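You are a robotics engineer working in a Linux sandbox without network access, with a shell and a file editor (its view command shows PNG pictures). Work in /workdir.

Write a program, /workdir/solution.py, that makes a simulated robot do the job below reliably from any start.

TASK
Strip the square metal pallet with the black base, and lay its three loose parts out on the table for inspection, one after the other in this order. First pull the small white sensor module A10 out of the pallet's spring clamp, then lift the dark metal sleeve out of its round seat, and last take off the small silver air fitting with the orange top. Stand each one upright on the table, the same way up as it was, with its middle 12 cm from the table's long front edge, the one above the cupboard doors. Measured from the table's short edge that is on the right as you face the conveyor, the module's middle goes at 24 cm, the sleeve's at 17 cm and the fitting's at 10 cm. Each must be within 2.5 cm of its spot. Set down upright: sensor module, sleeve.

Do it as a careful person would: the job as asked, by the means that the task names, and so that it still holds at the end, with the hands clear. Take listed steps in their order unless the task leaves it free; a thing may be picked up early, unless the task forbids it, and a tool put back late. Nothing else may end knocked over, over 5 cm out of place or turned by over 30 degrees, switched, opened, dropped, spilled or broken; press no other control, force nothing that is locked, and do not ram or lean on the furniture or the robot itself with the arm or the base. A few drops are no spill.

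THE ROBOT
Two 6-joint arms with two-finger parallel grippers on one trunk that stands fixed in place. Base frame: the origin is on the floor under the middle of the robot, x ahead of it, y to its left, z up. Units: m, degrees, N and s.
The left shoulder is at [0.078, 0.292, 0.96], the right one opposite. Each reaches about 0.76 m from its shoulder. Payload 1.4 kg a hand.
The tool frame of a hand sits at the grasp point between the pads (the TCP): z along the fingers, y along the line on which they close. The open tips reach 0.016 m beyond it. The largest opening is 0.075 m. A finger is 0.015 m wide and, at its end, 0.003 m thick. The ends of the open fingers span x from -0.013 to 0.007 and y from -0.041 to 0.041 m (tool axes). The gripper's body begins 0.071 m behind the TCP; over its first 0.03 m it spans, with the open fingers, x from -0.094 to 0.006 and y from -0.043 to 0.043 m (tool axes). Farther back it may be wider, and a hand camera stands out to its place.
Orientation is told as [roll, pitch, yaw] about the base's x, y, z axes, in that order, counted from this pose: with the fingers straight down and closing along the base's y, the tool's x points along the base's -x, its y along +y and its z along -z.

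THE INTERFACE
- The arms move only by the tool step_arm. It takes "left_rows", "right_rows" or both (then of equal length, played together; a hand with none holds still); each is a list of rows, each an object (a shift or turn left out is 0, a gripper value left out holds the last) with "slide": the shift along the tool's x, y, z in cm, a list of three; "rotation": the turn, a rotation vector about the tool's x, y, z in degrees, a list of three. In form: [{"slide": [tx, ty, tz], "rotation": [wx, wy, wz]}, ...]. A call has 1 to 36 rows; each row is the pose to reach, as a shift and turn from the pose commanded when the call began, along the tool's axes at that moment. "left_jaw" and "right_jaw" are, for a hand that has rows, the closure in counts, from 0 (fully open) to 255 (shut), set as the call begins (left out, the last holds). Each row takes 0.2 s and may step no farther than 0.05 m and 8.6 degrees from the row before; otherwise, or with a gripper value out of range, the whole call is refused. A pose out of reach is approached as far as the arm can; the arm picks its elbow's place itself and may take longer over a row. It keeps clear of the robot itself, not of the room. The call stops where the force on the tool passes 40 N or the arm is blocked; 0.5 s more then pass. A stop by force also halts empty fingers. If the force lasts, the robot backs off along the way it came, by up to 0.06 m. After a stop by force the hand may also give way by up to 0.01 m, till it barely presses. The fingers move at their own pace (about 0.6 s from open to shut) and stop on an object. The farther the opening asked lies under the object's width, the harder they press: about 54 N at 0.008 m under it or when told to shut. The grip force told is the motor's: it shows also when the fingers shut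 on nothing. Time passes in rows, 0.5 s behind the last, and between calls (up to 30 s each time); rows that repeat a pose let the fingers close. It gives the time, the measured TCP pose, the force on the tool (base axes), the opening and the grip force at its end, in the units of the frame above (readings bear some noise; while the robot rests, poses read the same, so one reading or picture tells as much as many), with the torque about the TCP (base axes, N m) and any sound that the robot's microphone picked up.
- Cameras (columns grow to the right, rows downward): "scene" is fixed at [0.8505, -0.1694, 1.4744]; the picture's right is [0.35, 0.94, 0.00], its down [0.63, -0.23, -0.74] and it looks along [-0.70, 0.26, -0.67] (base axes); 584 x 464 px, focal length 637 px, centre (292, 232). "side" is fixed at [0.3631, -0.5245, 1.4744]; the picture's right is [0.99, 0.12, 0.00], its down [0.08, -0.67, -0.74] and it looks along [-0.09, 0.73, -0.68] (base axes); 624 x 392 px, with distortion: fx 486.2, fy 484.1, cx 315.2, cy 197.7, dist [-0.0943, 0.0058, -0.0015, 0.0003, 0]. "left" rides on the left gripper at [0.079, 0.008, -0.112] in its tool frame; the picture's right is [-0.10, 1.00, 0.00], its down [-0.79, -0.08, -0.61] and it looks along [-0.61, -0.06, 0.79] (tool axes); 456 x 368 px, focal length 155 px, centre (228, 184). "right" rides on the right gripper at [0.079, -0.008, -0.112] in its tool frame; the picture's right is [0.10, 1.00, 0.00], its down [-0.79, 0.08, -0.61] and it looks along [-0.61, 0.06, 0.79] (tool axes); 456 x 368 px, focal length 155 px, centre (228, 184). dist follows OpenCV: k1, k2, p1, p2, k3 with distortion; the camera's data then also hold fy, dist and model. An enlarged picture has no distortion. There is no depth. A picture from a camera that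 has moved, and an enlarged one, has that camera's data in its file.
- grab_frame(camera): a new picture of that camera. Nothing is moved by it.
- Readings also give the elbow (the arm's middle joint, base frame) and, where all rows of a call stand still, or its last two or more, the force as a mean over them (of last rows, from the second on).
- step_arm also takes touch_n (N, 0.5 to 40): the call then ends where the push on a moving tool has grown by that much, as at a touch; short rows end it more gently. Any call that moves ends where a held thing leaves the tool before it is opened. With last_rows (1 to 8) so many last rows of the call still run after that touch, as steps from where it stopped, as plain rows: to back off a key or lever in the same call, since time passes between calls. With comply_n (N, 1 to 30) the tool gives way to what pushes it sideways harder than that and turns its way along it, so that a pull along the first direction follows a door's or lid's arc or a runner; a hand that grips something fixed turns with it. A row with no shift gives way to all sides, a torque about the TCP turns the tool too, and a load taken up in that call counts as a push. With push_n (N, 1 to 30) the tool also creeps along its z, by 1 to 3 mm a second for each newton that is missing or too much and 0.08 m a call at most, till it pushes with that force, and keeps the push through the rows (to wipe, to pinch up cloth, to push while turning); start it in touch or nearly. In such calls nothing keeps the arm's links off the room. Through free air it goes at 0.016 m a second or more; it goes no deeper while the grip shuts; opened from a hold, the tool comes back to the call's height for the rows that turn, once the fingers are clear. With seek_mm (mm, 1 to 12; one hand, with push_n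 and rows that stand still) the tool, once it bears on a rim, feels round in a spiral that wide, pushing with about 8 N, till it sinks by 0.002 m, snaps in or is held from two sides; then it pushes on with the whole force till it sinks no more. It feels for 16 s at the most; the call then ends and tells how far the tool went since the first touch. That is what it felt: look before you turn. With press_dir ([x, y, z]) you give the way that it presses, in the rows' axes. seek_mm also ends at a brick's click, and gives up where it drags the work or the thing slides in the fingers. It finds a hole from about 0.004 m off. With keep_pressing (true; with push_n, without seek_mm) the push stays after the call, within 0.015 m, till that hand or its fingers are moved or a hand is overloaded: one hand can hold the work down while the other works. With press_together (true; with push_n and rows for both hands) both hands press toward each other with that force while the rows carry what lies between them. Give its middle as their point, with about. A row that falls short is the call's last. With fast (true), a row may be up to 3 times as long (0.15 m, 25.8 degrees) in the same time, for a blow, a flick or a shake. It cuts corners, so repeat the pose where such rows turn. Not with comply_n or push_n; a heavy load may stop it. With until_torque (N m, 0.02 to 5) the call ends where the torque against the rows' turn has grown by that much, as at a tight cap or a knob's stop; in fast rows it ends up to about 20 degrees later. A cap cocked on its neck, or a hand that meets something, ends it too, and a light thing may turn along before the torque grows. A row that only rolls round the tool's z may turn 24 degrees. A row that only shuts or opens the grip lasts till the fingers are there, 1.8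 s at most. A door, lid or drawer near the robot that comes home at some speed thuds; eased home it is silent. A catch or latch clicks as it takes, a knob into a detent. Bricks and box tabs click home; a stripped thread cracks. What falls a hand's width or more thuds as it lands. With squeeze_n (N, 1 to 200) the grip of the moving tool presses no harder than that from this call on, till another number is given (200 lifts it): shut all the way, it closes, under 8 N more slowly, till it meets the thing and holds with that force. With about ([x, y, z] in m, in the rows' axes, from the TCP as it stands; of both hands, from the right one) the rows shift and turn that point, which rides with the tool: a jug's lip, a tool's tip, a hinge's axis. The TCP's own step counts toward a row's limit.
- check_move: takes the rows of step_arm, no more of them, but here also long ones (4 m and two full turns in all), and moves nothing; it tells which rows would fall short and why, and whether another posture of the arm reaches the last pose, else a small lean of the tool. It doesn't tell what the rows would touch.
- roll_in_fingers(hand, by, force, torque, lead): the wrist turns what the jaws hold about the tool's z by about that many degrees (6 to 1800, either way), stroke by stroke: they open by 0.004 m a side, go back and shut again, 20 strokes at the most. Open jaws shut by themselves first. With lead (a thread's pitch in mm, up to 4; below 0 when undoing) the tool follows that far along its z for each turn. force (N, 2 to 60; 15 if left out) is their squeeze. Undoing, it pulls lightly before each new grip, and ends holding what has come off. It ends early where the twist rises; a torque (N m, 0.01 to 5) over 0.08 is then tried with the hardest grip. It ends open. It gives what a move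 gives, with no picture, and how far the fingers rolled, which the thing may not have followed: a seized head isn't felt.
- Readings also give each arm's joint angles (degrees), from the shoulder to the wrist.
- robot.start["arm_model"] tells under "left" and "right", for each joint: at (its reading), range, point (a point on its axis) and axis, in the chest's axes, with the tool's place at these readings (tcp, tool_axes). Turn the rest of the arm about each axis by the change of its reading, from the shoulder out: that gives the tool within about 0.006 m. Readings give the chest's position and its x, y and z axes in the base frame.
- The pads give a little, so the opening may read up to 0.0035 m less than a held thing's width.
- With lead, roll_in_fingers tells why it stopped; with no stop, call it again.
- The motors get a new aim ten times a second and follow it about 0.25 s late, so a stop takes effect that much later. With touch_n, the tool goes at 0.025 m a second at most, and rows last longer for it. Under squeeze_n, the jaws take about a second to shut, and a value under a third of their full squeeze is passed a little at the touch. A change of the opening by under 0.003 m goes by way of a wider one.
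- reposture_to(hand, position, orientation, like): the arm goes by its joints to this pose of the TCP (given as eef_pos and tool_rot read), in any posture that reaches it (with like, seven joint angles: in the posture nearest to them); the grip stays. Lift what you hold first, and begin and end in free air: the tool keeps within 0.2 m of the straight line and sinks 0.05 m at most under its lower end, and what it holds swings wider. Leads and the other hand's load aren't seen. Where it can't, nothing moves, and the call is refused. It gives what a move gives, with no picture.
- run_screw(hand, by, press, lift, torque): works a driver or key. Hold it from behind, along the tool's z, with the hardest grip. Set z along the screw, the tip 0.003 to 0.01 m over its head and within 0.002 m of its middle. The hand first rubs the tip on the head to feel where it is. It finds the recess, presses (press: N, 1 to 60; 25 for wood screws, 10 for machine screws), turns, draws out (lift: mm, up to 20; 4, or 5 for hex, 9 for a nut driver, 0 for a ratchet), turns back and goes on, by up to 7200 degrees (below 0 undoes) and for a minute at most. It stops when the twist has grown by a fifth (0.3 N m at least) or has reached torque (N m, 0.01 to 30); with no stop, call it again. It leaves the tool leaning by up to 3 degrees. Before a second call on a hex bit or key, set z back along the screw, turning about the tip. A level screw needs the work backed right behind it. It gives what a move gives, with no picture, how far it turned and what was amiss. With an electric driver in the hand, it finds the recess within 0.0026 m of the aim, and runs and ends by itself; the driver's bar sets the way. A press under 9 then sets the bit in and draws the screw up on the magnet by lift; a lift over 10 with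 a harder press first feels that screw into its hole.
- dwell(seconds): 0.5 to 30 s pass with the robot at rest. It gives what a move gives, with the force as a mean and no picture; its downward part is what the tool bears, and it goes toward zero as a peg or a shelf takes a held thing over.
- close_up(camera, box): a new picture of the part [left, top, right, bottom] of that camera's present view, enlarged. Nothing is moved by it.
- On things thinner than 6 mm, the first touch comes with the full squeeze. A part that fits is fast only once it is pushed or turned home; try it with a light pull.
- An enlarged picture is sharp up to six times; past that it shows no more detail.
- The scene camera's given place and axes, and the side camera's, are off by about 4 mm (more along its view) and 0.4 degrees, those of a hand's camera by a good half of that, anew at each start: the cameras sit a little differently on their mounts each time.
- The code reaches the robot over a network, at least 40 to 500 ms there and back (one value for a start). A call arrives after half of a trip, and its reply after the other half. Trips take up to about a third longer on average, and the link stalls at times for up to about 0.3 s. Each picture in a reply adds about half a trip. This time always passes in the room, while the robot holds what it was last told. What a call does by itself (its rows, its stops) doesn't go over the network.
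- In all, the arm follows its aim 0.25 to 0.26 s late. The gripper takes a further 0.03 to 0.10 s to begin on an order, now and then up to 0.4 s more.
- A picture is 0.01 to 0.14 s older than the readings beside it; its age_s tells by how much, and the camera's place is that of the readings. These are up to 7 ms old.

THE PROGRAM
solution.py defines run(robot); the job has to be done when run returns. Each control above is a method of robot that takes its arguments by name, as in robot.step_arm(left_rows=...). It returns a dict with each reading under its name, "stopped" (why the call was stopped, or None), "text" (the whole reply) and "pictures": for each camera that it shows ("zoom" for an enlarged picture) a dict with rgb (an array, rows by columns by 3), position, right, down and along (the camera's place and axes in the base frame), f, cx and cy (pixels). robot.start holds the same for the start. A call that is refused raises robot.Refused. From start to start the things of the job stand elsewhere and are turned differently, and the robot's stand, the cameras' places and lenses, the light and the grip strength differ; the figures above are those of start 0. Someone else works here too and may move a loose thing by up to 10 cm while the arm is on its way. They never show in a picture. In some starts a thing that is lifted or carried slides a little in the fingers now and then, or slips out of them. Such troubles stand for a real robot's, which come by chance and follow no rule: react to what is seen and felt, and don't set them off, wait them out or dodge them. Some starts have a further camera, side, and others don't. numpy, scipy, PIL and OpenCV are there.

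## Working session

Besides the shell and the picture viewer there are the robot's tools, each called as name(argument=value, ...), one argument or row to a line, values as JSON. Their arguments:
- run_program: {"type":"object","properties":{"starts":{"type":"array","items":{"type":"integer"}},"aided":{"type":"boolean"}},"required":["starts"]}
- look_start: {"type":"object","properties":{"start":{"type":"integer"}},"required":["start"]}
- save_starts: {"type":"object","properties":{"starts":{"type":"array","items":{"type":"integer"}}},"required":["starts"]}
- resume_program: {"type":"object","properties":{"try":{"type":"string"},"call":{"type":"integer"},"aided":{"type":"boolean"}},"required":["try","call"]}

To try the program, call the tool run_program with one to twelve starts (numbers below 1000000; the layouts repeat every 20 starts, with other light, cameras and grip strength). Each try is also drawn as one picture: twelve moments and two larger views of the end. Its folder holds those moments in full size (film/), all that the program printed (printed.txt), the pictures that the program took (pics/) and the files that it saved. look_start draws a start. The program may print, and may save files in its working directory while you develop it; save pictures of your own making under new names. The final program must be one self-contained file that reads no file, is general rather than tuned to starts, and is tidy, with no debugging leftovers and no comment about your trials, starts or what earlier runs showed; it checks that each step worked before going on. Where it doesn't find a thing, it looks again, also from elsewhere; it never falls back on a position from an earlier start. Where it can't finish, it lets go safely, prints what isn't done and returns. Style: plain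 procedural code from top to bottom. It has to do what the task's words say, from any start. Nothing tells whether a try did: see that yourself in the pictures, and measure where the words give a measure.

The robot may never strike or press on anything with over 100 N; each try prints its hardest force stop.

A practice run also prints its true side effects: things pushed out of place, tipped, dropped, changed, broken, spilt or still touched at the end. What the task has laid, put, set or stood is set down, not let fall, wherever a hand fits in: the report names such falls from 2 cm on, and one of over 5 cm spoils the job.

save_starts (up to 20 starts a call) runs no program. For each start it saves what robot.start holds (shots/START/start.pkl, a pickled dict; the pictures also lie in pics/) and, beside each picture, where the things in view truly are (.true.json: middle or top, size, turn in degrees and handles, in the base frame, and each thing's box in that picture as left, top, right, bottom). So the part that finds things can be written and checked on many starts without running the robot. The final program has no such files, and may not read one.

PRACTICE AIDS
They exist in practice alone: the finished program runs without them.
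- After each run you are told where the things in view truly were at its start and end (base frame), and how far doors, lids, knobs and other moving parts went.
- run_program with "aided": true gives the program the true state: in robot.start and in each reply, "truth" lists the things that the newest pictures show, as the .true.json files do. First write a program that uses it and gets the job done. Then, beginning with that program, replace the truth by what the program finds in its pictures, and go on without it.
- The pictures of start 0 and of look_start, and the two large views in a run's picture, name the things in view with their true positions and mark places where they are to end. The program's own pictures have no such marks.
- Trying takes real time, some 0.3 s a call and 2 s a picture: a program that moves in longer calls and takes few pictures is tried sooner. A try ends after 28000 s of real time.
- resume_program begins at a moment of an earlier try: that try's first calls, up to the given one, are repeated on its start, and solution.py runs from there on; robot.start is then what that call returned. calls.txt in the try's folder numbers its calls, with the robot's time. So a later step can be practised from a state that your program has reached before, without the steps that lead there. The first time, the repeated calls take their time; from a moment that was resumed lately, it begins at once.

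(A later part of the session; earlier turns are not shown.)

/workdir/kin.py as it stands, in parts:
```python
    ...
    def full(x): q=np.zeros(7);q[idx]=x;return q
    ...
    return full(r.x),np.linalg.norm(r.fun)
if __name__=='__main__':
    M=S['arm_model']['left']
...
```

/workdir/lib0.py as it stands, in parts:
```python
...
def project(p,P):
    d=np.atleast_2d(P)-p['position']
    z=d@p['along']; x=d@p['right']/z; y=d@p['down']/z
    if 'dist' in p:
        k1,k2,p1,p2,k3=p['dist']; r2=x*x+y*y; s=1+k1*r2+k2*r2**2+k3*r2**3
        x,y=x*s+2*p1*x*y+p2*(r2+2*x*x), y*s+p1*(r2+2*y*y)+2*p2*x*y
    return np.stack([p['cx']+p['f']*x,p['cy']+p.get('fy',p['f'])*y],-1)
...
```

View /workdir/v1.png

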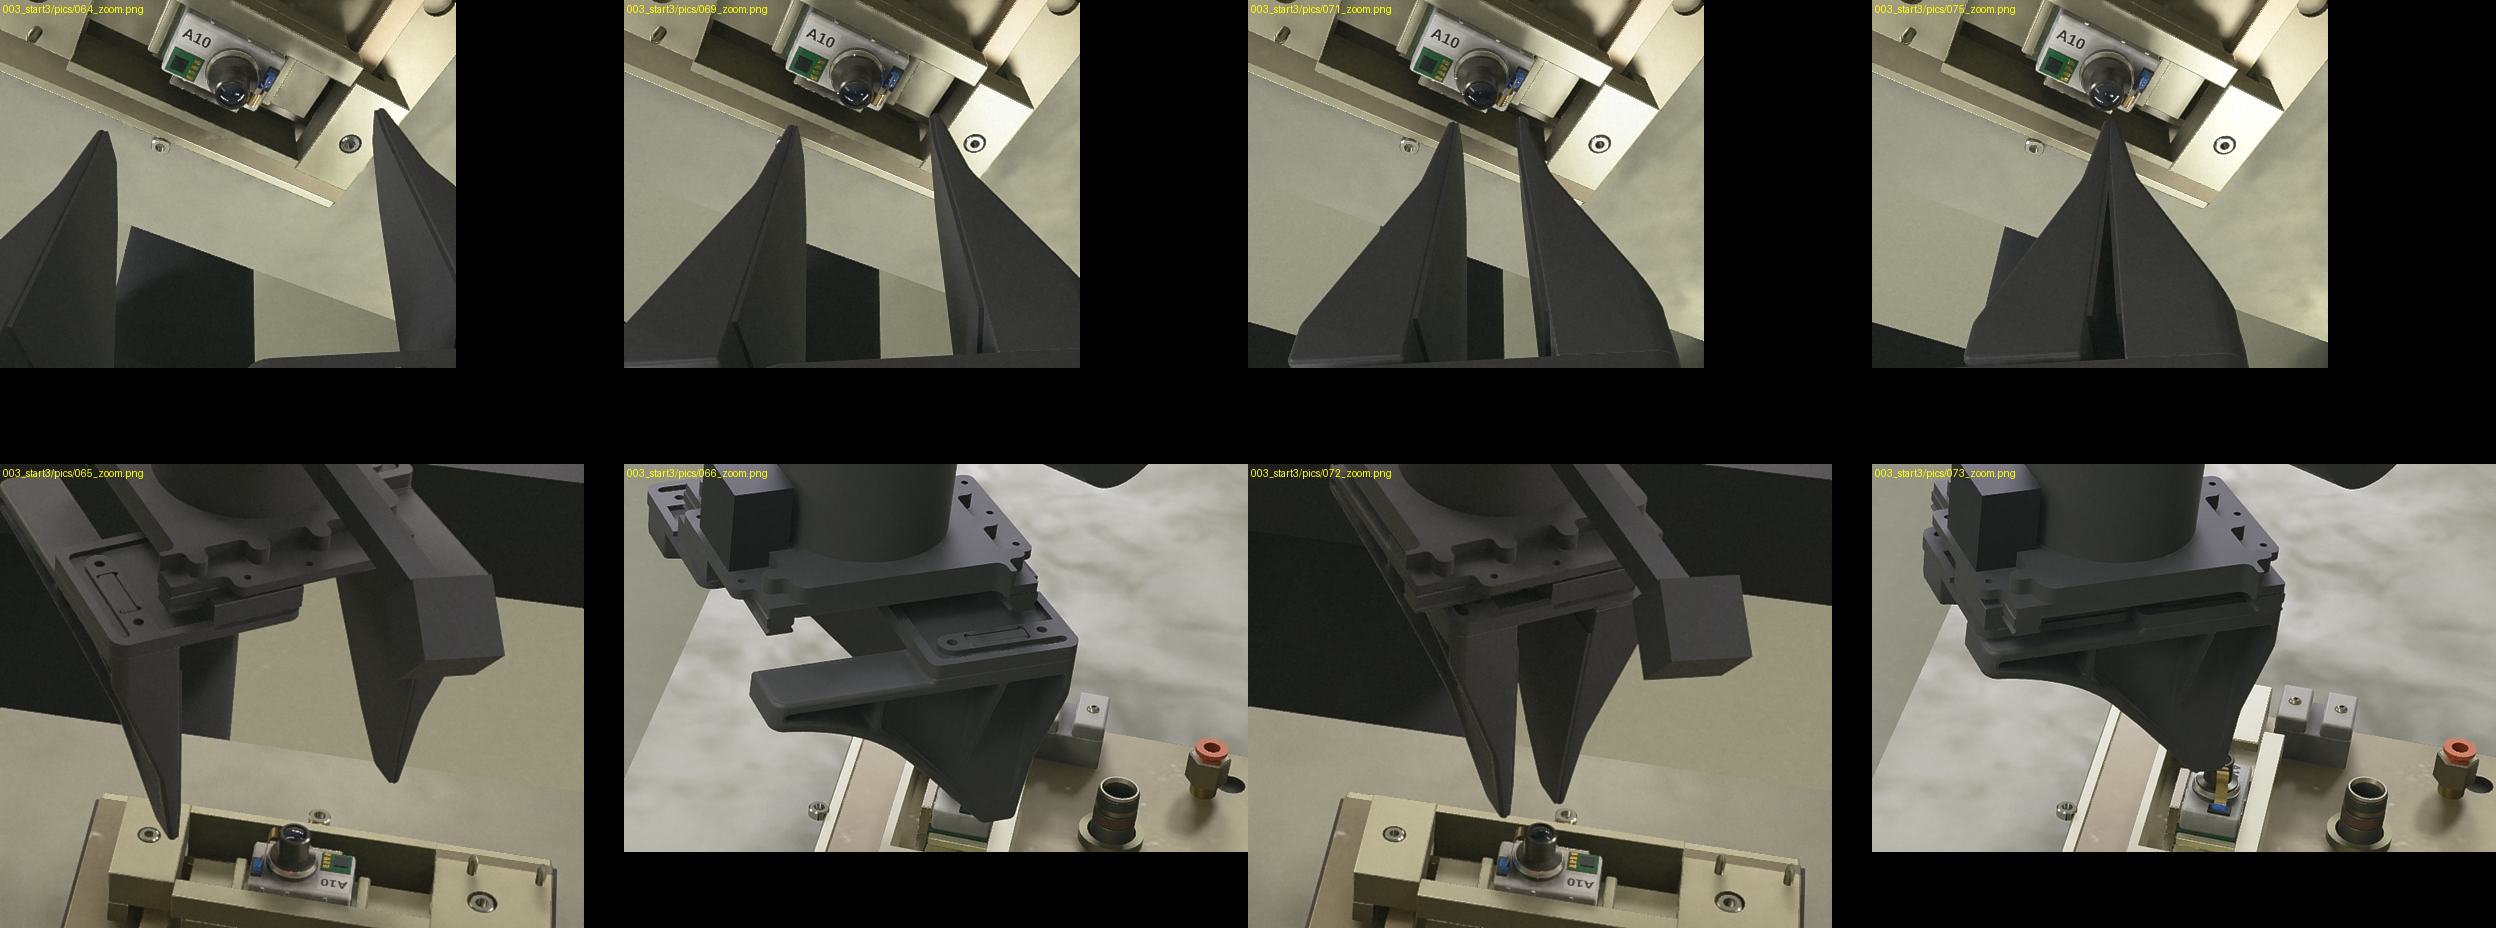

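View /workdir/v2.png

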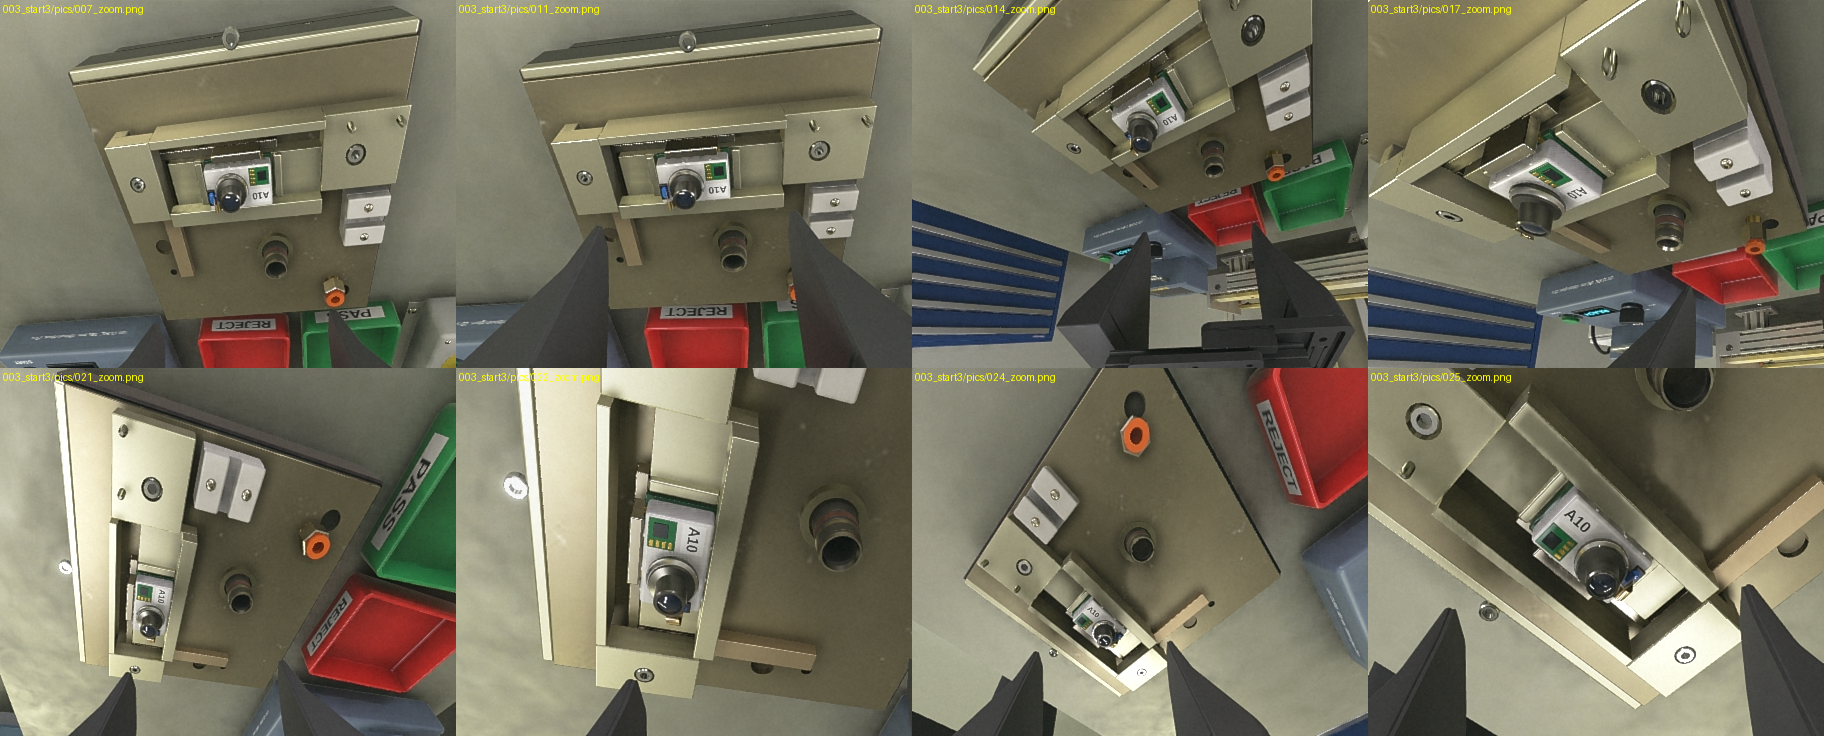

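```bash
cd /workdir; cat > rect.py <<'E'
from lib0 import *
def rectify(p,c,z,ur,vr,res=0.0002,grid=0.01):
    # image: columns = v (+y to right), rows = u (+x down)
    u=np.arange(ur[0],ur[1],res);v=np.arange(vr[0],vr[1],res)
    U,V=np.meshgrid(u,v,indexing='ij')
    P=np.stack([U+c[0],V+c[1],np.full_like(U,z)],-1).reshape(-1,3)
    uv=project(p,P).reshape(len(u),len(v),2).astype(np.float32)-0.5
    im=cv2.remap(p['rgb'],uv[...,0],uv[...,1],cv2.INTER_CUBIC)
    if grid:
        o=im.copy()
        for g in np.arange(-0.5,0.5,grid):
            r=int(round((g-ur[0])/res));k=int(round((g-vr[0])/res))
            if 0<=r<len(u): o[r]=(0,255,255);cv2.putText(im,str(int(round(g*1000))),(0,r),0,0.4,(255,0,0));cv2.putText(o,str(int(round(g*1000))),(0,r),0,0.4,(255,0,0))
            if 0<=k<len(v): o[:,k]=(0,255,255);cv2.putText(im,str(int(round(g*1000))),(k,10),0,0.4,(255,0,0));cv2.putText(o,str(int(round(g*1000))),(k,10),0,0.4,(255,0,0))
        im=(im*0.7+o*0.3).astype(np.uint8)
    return im
def save(f,im): cv2.imwrite(f,im[...,::-1])
if __name__=='__main__':
    L=pickle.load(open('runs/003_start1/log.pkl','rb'))
    L3=pickle.load(open('runs/003_start3/log.pkl','rb'))
    rows=[]
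    for l in (L[0],L3[0]):
        rows.append(np.hstack([rectify(l['pic'],l['c'],z,(-.095,.095),(-.095,.095)) for z in(.847,.870)]))
    save('v1.png',np.vstack(rows))
E
python3 rect.py
```

```text
(no output)
```

View /workdir/v1.png

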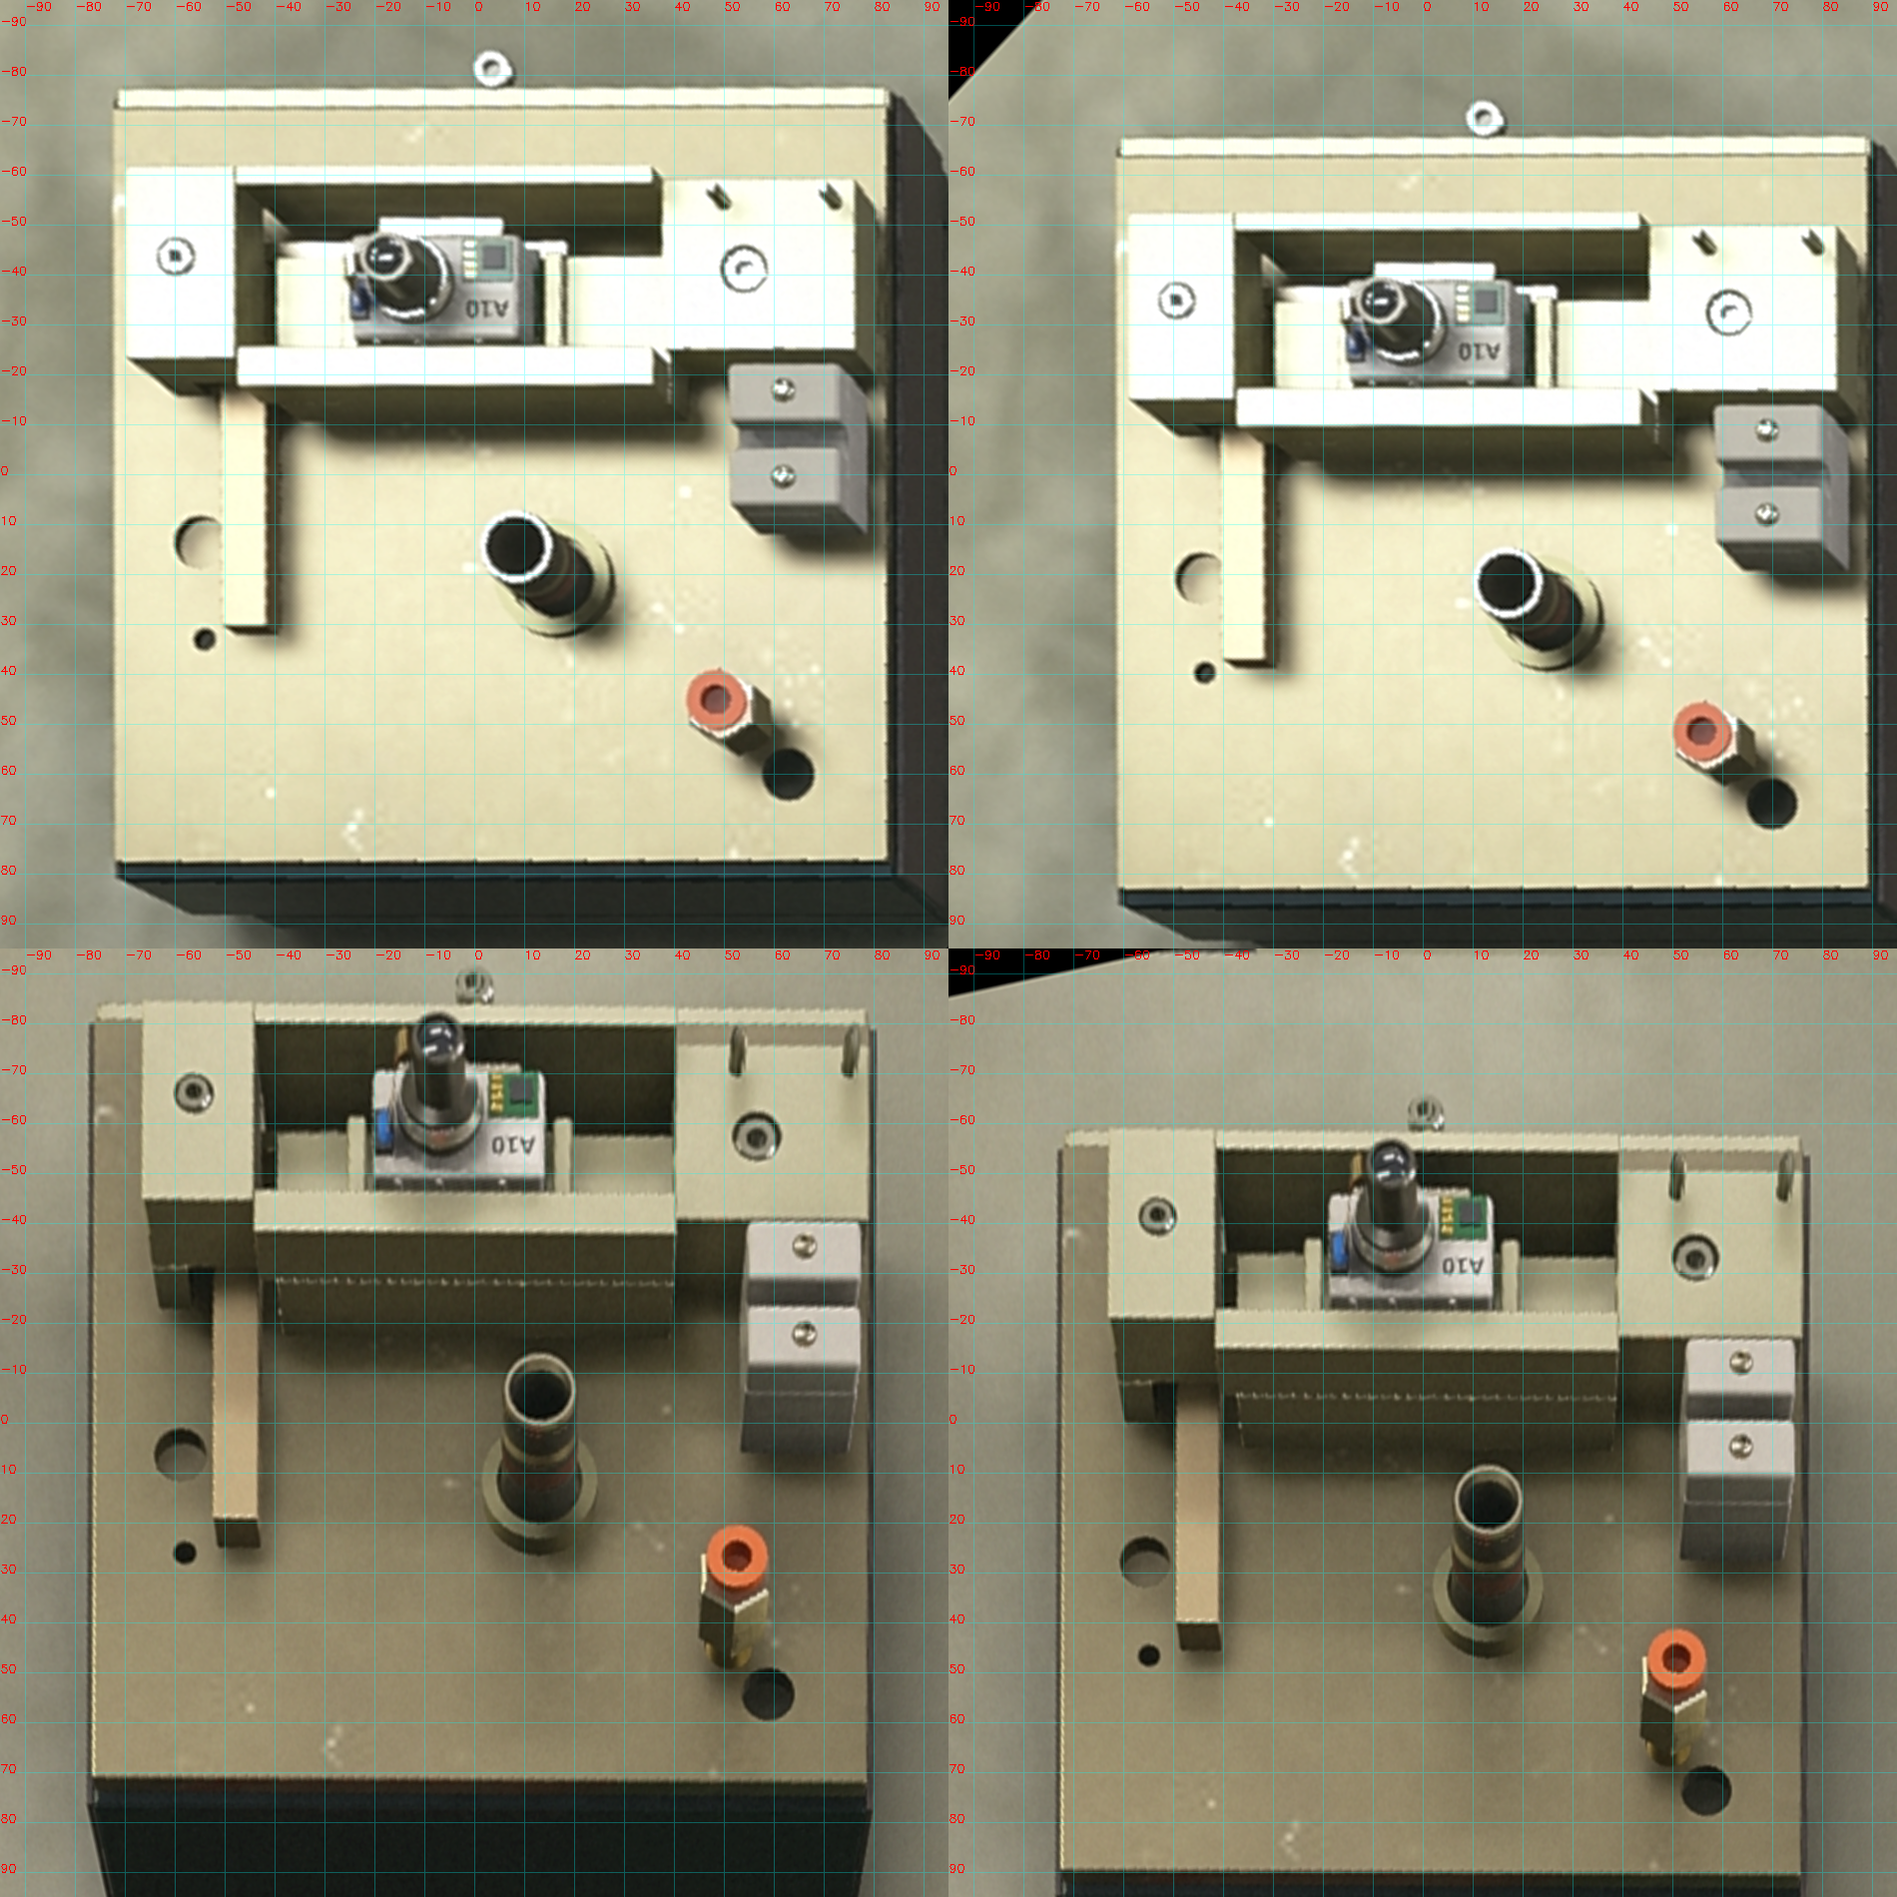

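```bash
cd /workdir; cat > trk.py <<'E'
import numpy as np, cv2, pickle, json, glob
from scipy.spatial.transform import Rotation as Rot
from scipy.optimize import least_squares
def campose(p):
    T=np.eye(4); R=np.stack([p['right'],p['down'],p['along']],1); U,_,V=np.linalg.svd(R); T[:3,:3]=U@V; T[:3,3]=p['position']; return T
def app(T,P): return P@T[:3,:3].T+T[:3,3]
def pix(p,C): return C[...,:2]/C[...,2:]*p['f']+[p['cx']-0.5,p['cy']-0.5]
def twist(x):
    T=np.eye(4);T[:3,:3]=Rot.from_rotvec(x[:3]).as_matrix();T[:3,3]=x[3:];return T
def samples(boxes,circles,counts=None):
    P=[];D=[];n=[];k=0
    def num(L):
        nonlocal k
        c=max(2,int(L/2.5)) if counts is None else counts[k]
        k+=1;n.append(c);return c
    for u0,u1,v0,v1,z0,z1 in boxes:
        cs=np.array([[u0,v0,z1],[u1,v0,z1],[u1,v1,z1],[u0,v1,z1]])
        for i in range(4):
            a,b=cs[i],cs[(i+1)%4];L=np.linalg.norm(b-a);c=num(L)
            t=(np.arange(c)+.5)/c
            P.append(a+t[:,None]*(b-a));D.append(np.tile((b-a)/L,(c,1)))
    for u,v,z,r in circles:
        c=num(max(30,r*9));a=np.arange(c)*2*np.pi/c
        P.append(np.stack([u+r*np.cos(a),v+r*np.sin(a),z+0*a],1));D.append(np.stack([-np.sin(a),np.cos(a),0*a],1))
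    return np.vstack(P)/1000,np.vstack(D),n
def visible(P,eye,boxes):
    B=np.array(boxes,float)/1000; lo=B[:,[0,2,4]]+2e-4;hi=B[:,[1,3,5]]-2e-4
    d=eye-P; d=np.where(np.abs(d)<1e-9,1e-9,d)
    a=(lo[None]-P[:,None])/d[:,None];b=(hi[None]-P[:,None])/d[:,None]
    t0=np.minimum(a,b).max(2);t1=np.maximum(a,b).min(2)
    return ~((t1>np.maximum(t0,0))&(t0<1)).any(1)
def grads(p,s=0.8):
    I=cv2.GaussianBlur(np.log(p['rgb'].astype(np.float32)+20),(0,0),s)
    return cv2.Sobel(I,cv2.CV_32F,1,0)/8,cv2.Sobel(I,cv2.CV_32F,0,1)/8
def look(im,uv):
    return cv2.remap(im,uv[...,0].astype(np.float32),uv[...,1].astype(np.float32),cv2.INTER_LINEAR)
def normals(p,T,P,D):
    C=app(T,P);uv=pix(p,C);t=pix(p,app(T,P+D*1e-4))-uv;t/=np.linalg.norm(t,axis=1,keepdims=True)
    h,w=p['rgb'].shape[:2]
    ok=(C[:,2]>0.02)&(uv[:,0]>3)&(uv[:,1]>3)&(uv[:,0]<w-4)&(uv[:,1]<h-4)
    return uv,np.stack([-t[:,1],t[:,0]],1),ok
def search(G,uv,n,R):
    s=np.arange(-R,R+.01,0.5);q=uv[:,None]+s[None,:,None]*n[:,None]
    gx,gy=look(G[0],q),look(G[1],q)
    gn=np.linalg.norm(gx*n[:,0,None,None]+gy*n[:,1,None,None],axis=2);gt=np.linalg.norm(gy*n[:,0,None,None]-gx*n[:,1,None,None],axis=2)
    g=np.maximum(gn-gt,0)
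    pk=np.zeros_like(g,bool);pk[:,1:-1]=(g[:,1:-1]>=g[:,:-2])&(g[:,1:-1]>g[:,2:])
    sc=np.where(pk,g/(g+0.08),0)*np.exp(-0.5*(s/(0.7*R))**2)
    k=sc.argmax(1).clip(1,len(s)-2);i=np.arange(len(k))
    a,b,c=g[i,k-1],g[i,k],g[i,k+1]
    off=s[k]+0.5*np.clip(0.5*(a-c)/np.minimum(a-2*b+c,-1e-9),-.5,.5)
    return off,np.where(sc.max(1)>0,b/(b+0.05),0)
def refine(p,G,T,P,D,boxes,ranges=(8,6,4,3,3,2,2)):
    for R in ranges:
        uv,n,ok=normals(p,T,P,D);ok&=visible(P,np.linalg.inv(T)[:3,3],boxes)
        if ok.sum()<20: return T,0
        uv,n,C=uv[ok],n[ok],app(T,P[ok]);off,w=search(G,uv,n,R)
        a=np.c_[n*p['f']/C[:,2:],-(n*C[:,:2]).sum(1)*p['f']/C[:,2]**2]
        J=np.c_[np.cross(C,a),a];x=np.zeros(6)
        for _ in range(4):
            r=off-J@x;W=w/(1+(r/(0.3*R))**2)
            x=np.linalg.solve(J.T@(J*W[:,None])+np.diag([1/.05**2]*3+[1/.01**2]*3),J.T@(W*off))
        T=twist(x)@T
    return T,float(np.mean(w*np.exp(-0.5*((off-J@x)/0.8)**2)))
def coarse(p,G,T,P,D,boxes,span=60,rolls=range(-8,9,2),K=4):
    maps=[]
    for a in np.arange(8)*np.pi/8:
        g=np.maximum(np.linalg.norm(G[0]*np.cos(a)+G[1]*np.sin(a),axis=2)-np.linalg.norm(G[1]*np.cos(a)-G[0]*np.sin(a),axis=2),0)
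        g=cv2.GaussianBlur(g/(g+0.05),(0,0),2.0)[::2,::2]
        maps.append(np.pad(g,span))
    out=[];h=span//2
    vis=visible(P,np.linalg.inv(T)[:3,3],boxes);c=app(T,P[vis]).mean(0);ax=c/np.linalg.norm(c)
    for r in rolls:
        T1=twist(np.r_[ax*np.radians(r),0,0,0])@T
        uv,n,ok=normals(p,T1,P,D);ok&=vis
        b=np.round(np.arctan2(n[:,1],n[:,0])/np.pi*8).astype(int)%8
        S=np.zeros((2*h+1,2*h+1),np.float32)
        for (x,y),k in zip(np.round(uv[ok]/2).astype(int)+span,b[ok]): S+=maps[k][y-h:y+h+1,x-h:x+h+1]
        y,x=np.unravel_index(S.argmax(),S.shape)
        d=np.array([x-h,y-h])*2/p['f']*c[2]
        T1=T1.copy();T1[:2,3]+=d
        out.append((S.max()/ok.sum(),T1))
    out.sort(key=lambda a:-a[0]);return [o[1] for o in out[:K]]
def draw(p,T,P,boxes,sc=2,col=(0,255,255),im=None):
    if im is None: im=cv2.resize(p['rgb'],None,fx=sc,fy=sc,interpolation=cv2.INTER_CUBIC)
    C=app(T,P);v=(visible(P,np.linalg.inv(T)[:3,3],boxes) if len(boxes) else True)&(C[:,2]>0.01)
    for x,y in (pix(p,C[v])+.5)*sc-.5:
        if abs(x)<5000 and abs(y)<5000: cv2.circle(im,(int(x*16),int(y*16)),14,col,-1,cv2.LINE_AA,4)
    return im
def sheet(f,ims,cols):
    h=max(i.shape[0] for i in ims);w=max(i.shape[1] for i in ims)
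    M=np.zeros((h*((len(ims)+cols-1)//cols),w*cols,3),np.uint8)
    for k,i in enumerate(ims): M[(k//cols)*h:(k//cols)*h+i.shape[0],(k%cols)*w:(k%cols)*w+i.shape[1]]=i
    cv2.imwrite(f,M[...,::-1])
def loadpic(f):
    p=json.load(open(f[:-4]+'.json'));p={k:(np.array(v) if isinstance(v,list) else v) for k,v in p.items()};p['rgb']=cv2.imread(f)[...,::-1].copy();return p
E
cat > ba.py <<'E'
from trk import *
boxes=[(-80,80,-80,80,0,44),(-77,77,-77.3,77.3,44,47),(-76.5,-73,-77,77,47,49),(-52.4,-15.4,-63.8,-42.9,47,70),(-52.4,-49.5,-42.9,38.3,47,70),(-17.7,-10.4,-42.5,38.1,47,69.5),(-53.2,-19.8,37.6,75.4,47,62.5),(-15.6,-4.9,52,73,47,66),(1,11.7,52,73,47,66),(-15,32.8,-51.3,-43.1,51,56.3),(-39.5,-20.5,-20.5,12.5,59,70)]
circles=[(-35.3,-54.6,70,3.7),(-35.5,53.8,62.5,4.6),(13,-60,47,5.2),(32.6,-59.3,47,2.2),(59.7,57.5,47,5.2),(21,12,50.5,11),(21,12,70,6.5),(50,50,68,5.8),(50,50,68,3),(-30,-8,86,4.6)]
imgs=[]
for r in ('003_start1','003_start3'):
    for l in pickle.load(open(f'runs/{r}/log.pkl','rb'))[:14]: imgs.append((l['pic'],l['c'],l['cam'],l['tag']))
for n in ('001','020','008','010','014','017'): imgs.append((loadpic(f'runs/002_start0/pics/{n}_zoom.png'),np.array([.46,.15,.8]),'x','pallet'))
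P,D,cnt=samples(boxes,circles)
Ts=[];Gs=[];keep=[]
for k,(p,c,cam,tag) in enumerate(imgs):
    W=np.eye(4);W[:3,3]=c;T0=np.linalg.inv(campose(p))@W;G=grads(p)
    if tag=='nest' and Ts:
        best=refine(p,G,Ts[-1],P,D,boxes)
    else:
        best=max((refine(p,G,T,P,D,boxes) for T in coarse(p,G,T0,P,D,boxes)),key=lambda a:a[1])
    E=W@np.linalg.inv(best[0]);N=campose(p)
    print(k,cam,tag,round(best[1],2),np.round((E[:3,3]-N[:3,3])*1000,1),np.round(Rot.from_matrix(E[:3,:3]@N[:3,:3].T).as_rotvec(degrees=True),1))
    Ts.append(best[0]);Gs.append(G)
pickle.dump((imgs,Ts,boxes,circles),open('ba0.pkl','wb'))
sheet('v1.png',[draw(imgs[k][0],Ts[k],P,boxes,1) for k in range(len(imgs)) if imgs[k][3]=='pallet'],5)
E
time python3 ba.py
```

```text
0 scene pallet 0.56 [-7.1 -6.5  2.1] [ 0.1 -0.5 -0. ]
1 side pallet 0.59 [-3.6 -4.9 -5.5] [ 0.6 -0.1  0.2]
2 left pallet 0.43 [3.3 9.2 2.1] [-1.1  1.6 -1.8]
3 left nest 0.45 [7.9 9.1 6.2] [-0.9  3.3 -2. ]
4 left pallet 0.41 [5.3 9.  3.8] [-1.4  1.8 -1.6]
5 left nest 0.39 [6.2 8.  5.9] [-0.9  2.3 -1.8]
6 left pallet 0.44 [2.6 8.8 1.4] [-0.1  1.6 -2.4]
7 left nest 0.39 [3.  8.4 2. ] [ 0.2  1.6 -2.7]
8 left pallet 0.3 [ 2.   6.9 -3.4] [ 0.   0.2 -3.1]
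9 left nest 0.37 [1.9 9.1 2. ] [-0.1  1.9 -2.6]
10 left pallet 0.5 [ 7.   6.5 -1.3] [-1.2  1.  -1.8]
11 left nest 0.49 [ 8.   6.5 -1.4] [-1.2  1.3 -1.7]
12 left pallet 0.56 [ 8.8  0.5 -4.1] [-1.3  2.3 -1.7]
13 left nest 0.55 [ 9.4  0.7 -4.5] [-1.4  2.5 -1.7]
14 scene pallet 0.49 [ 6.5 -0.4 -4.6] [0.2 0.3 0.3]
15 side pallet 0.56 [  1.9   2.3 -12.1] [ 0.4 -0.   0.3]
16 left pallet 0.43 [-4.8  4.1  0.2] [-2.6 -2.1 -0.6]
17 left nest 0.46 [-4.1  3.3  3.1] [-2.1 -1.6 -1. ]
18 left pallet 0.38 [-3.   3.9  0.4] [-2.5 -2.  -0.8]
19 left nest 0.42 [-3.7  3.1  3. ] [-2.2 -1.7 -0.6]
20 left pallet 0.47 [-5.2  4.   1.6] [-1.8 -2.2 -1.3]
21 left nest 0.44 [-4.9  3.   2.2] [-1.3 -2.2 -1.7]
22 left pallet 0.3 [-1.5  2.3 -3.1] [-0.9 -3.3 -1.5]
23 left nest 0.25 [-1.   3.6 -3.2] [-1.3 -3.1 -1.8]
24 left pallet 0.48 [-1.3  4.2 -1.1] [-2.6 -2.6 -0.5]
25 left nest 0.48 [-0.1  4.  -0.8] [-2.6 -2.2 -0.5]
26 left pallet 0.55 [ 2.  -2.3  4.4] [-2.4 -1.3 -0.4]
27 left nest 0.51 [ 2.5 -2.5  4.2] [-2.4 -1.1 -0.4]
28 x pallet 0.58 [6.8 3.7 2.4] [ 0.1 -0.3  0.2]
29 x pallet 0.37 [ 11.2  -0.2 -12.1] [0.4 0.5 0.3]
30 x pallet 0.4 [8.5 5.1 2.7] [-0.9  3.8  3.7]
31 x pallet 0.38 [12.5  4.4  7.4] [0.1 4.8 4.2]
32 x pallet 0.35 [ 1.9  2.5 -1.7] [2.2 3.8 4.2]
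33 x pallet 0.48 [8.3 2.7 7.6] [-0.8  4.4  3.8]
real	0m10.233s
user	0m9.010s
sys	0m0.767s
```

```bash
cd /workdir; cat > ba2.py <<'E'
from trk import *
imgs,Ts,boxes,circles=pickle.load(open('ba0.pkl','rb'))
Gs=[grads(i[0]) for i in imgs]
nb=len(boxes)
th0=np.r_[np.array(boxes,float).ravel(),np.array(circles,float).ravel()];th=th0.copy()
def un(th): return th[:nb*6].reshape(-1,6),th[nb*6:].reshape(-1,4)
P,D,cnt=samples(boxes,circles)
sig=np.full(len(th),2.0)
sig[0:4]=0.3; sig[11]=0.01
o=nb*6; sig[o+6*4:o+6*4+3]=0.3; sig[o+7*4:o+7*4+3]=0.3
for it,R in enumerate([5,4,4,3,3,3,2.5,2.5,2,2]):
    B,Cc=un(th);P,D,_=samples(B,Cc,cnt)
    dP=np.stack([(samples(*un(th+np.eye(len(th))[j]*0.01),cnt)[0]-P)/0.01 for j in range(len(th))],2)
    N=len(th)+6*len(imgs);H=np.zeros((N,N));g=np.zeros(N);sc=[]
    H[:len(th),:len(th)]+=np.diag(1/sig**2);g[:len(th)]+=(th0-th)/sig**2
    for k,(p,c,cam,tag) in enumerate(imgs):
        T=Ts[k];uv,n,ok=normals(p,T,P,D);ok&=visible(P,np.linalg.inv(T)[:3,3],B)
        uv,n,C=uv[ok],n[ok],app(T,P[ok]);off,w=search(Gs[k],uv,n,R)
        a=np.c_[n*p['f']/C[:,2:],-(n*C[:,:2]).sum(1)*p['f']/C[:,2]**2]
        J=np.c_[np.einsum('ni,nij->nj',a@T[:3,:3],dP[ok]),np.cross(C,a),a]
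        W=w/(1+(off/(0.35*R))**2)*0.3
        idx=np.r_[np.arange(len(th)),len(th)+6*k+np.arange(6)]
        H[np.ix_(idx,idx)]+=J.T@(J*W[:,None]);g[idx]+=J.T@(W*off)
        i6=idx[-6:];H[i6,i6]+=np.array([1/.05**2]*3+[1/.01**2]*3)
        sc.append(np.mean(w*np.exp(-0.5*(off/0.8)**2)))
    x=np.linalg.solve(H,g);th+=x[:len(th)]
    Ts=[twist(x[len(th)+6*k:len(th)+6*k+6])@T for k,T in enumerate(Ts)]
    print(it,np.mean(sc))
B,Cc=un(th);np.set_printoptions(suppress=True);print(np.round(B,1));print(np.round(Cc,1))
pickle.dump((imgs,Ts,B,Cc),open('ba1.pkl','wb'))
P,D,_=samples(B,Cc)
for k,(p,c,cam,tag) in enumerate(imgs):
    W=np.eye(4);W[:3,3]=c;E=W@np.linalg.inv(Ts[k]);N=campose(p)
    print(k,cam,tag,round(sc[k],2),np.round((E[:3,3]-N[:3,3])*1000,1),np.round(Rot.from_matrix(E[:3,:3]@N[:3,:3].T).as_rotvec(degrees=True),1))
sheet('v1.png',[draw(imgs[k][0],Ts[k],P,B,2) for k in (28,18,20,24)],2)
E
time python3 ba2.py
```

```text
0 0.4300619231466108
1 0.49303710814124163
2 0.5193812675696736
3 0.5412932705522673
4 0.5569589287108113
5 0.5643678993418806
6 0.5707762246382524
7 0.5749628138685933
8 0.5769741402857359
9 0.5784757813294921
[[-79.9  79.8 -79.5  79.8   0.   43.4]
 [-79.1  77.1 -77.9  78.1  44.   47. ]
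 [-78.5 -75.3 -77.5  78.1  47.   47.8]
 [-53.9 -16.2 -64.8 -43.4  47.   69.7]
 [-53.6 -50.5 -43.8  38.   47.   69.8]
 [-18.4 -11.3 -43.1  38.   47.   68.9]
 [-54.  -20.2  38.   75.8  47.   63. ]
 [-16.1  -5.   51.9  73.8  47.   66.5]
 [  0.4  11.6  52.   73.8  47.   66.3]
 [-14.6  31.7 -52.9 -43.9  51.   54.6]
 [-40.7 -20.2 -20.6  12.5  59.   70.1]]
[[-36.  -54.9  70.1   3.9]
 [-36.   53.9  63.1   4.9]
 [ 12.7 -60.2  47.6   5.4]
 [ 32.3 -59.3  47.5   2.2]
 [ 59.7  57.9  47.5   5.2]
 [ 20.9  11.8  51.7  11.4]
 [ 21.1  11.8  70.7   5.9]
 [ 50.4  50.   68.1   5.9]
 [ 50.4  49.9  68.1   2.9]
 [-30.   -8.2  86.    4.5]]
0 scene pallet 0.68 [ 4.3 -7.   7.8] [ 0.3  0.1 -0.2]
1 side pallet 0.67 [ 9.  -9.8 -1. ] [0.7 0.7 0.2]
2 left pallet 0.57 [2.8 9.  5. ] [-0.8  2.  -2.1]
3 left nest 0.66 [2.8 8.4 5.6] [-0.6  2.1 -2. ]
4 left pallet 0.54 [3.4 8.3 5.7] [-1.   1.7 -1.8]
5 left nest 0.56 [3.8 8.3 6.5] [-1.   1.9 -1.8]
6 left pallet 0.59 [1.3 8.5 2.8] [ 0.4  1.5 -2.8]
7 left nest 0.58 [2.  8.4 3.7] [ 0.4  1.9 -2.8]
8 left pallet 0.38 [1.2 8.  0.9] [ 0.3  1.1 -3.2]
9 left nest 0.58 [0.5 9.1 3.5] [ 0.5  1.7 -2.7]
10 left pallet 0.63 [7.5 6.3 1.7] [-0.8  1.3 -2. ]
11 left nest 0.63 [8.6 6.3 1.3] [-0.9  1.7 -1.9]
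12 left pallet 0.68 [ 9.4  0.9 -2.8] [-1.3  2.5 -1.7]
13 left nest 0.59 [ 9.9  0.3 -3.4] [-1.2  2.7 -1.8]
14 scene pallet 0.69 [ 8.9 -2.5  0.2] [0.3 0.2 0.2]
15 side pallet 0.68 [ 6.  -3.2 -1.2] [0.  0.5 0.3]
16 left pallet 0.64 [-7.5  3.3  2.2] [-2.2 -2.3 -0.9]
17 left nest 0.67 [-7.1  2.9  3.1] [-2.1 -2.1 -0.9]
18 left pallet 0.56 [-6.9  3.2  1.8] [-2.3 -2.4 -0.6]
19 left nest 0.58 [-6.6  2.9  2.7] [-2.2 -2.2 -0.6]
20 left pallet 0.61 [-6.7  3.7  2.9] [-1.3 -2.3 -1.6]
21 left nest 0.58 [-6.3  3.8  3.5] [-1.3 -2.  -1.7]
22 left pallet 0.34 [-3.2  2.1 -3.4] [-0.3 -3.9 -1.4]
23 left nest 0.23 [-2.4  3.5 -4.3] [-1.1 -3.7 -1.8]
24 left pallet 0.65 [-0.5  3.9  2.3] [-2.2 -2.1 -0.7]
25 left nest 0.64 [0.6 3.7 2.1] [-2.2 -1.8 -0.7]
26 left pallet 0.69 [ 2.4 -2.4  6.1] [-2.3 -1.1 -0.5]
27 left nest 0.62 [ 3.2 -2.3  5.5] [-2.3 -0.8 -0.5]
28 x pallet 0.66 [12.   1.1  3.8] [ 0.2 -0.   0.2]
29 x pallet 0.44 [ 8.  -2.7 -7.6] [0.3 0.5 0.2]
30 x pallet 0.56 [8.1 1.2 7.2] [0.2 4.2 3.7]
31 x pallet 0.47 [10.1  3.1  8.9] [0.5 4.6 4.1]
32 x pallet 0.43 [6.1 3.4 1.1] [2.3 5.4 4. ]
33 x pallet 0.62 [7.8 1.3 9.4] [-0.3  4.5  3.7]
real	0m4.607s
user	0m6.687s
sys	0m0.371s
```

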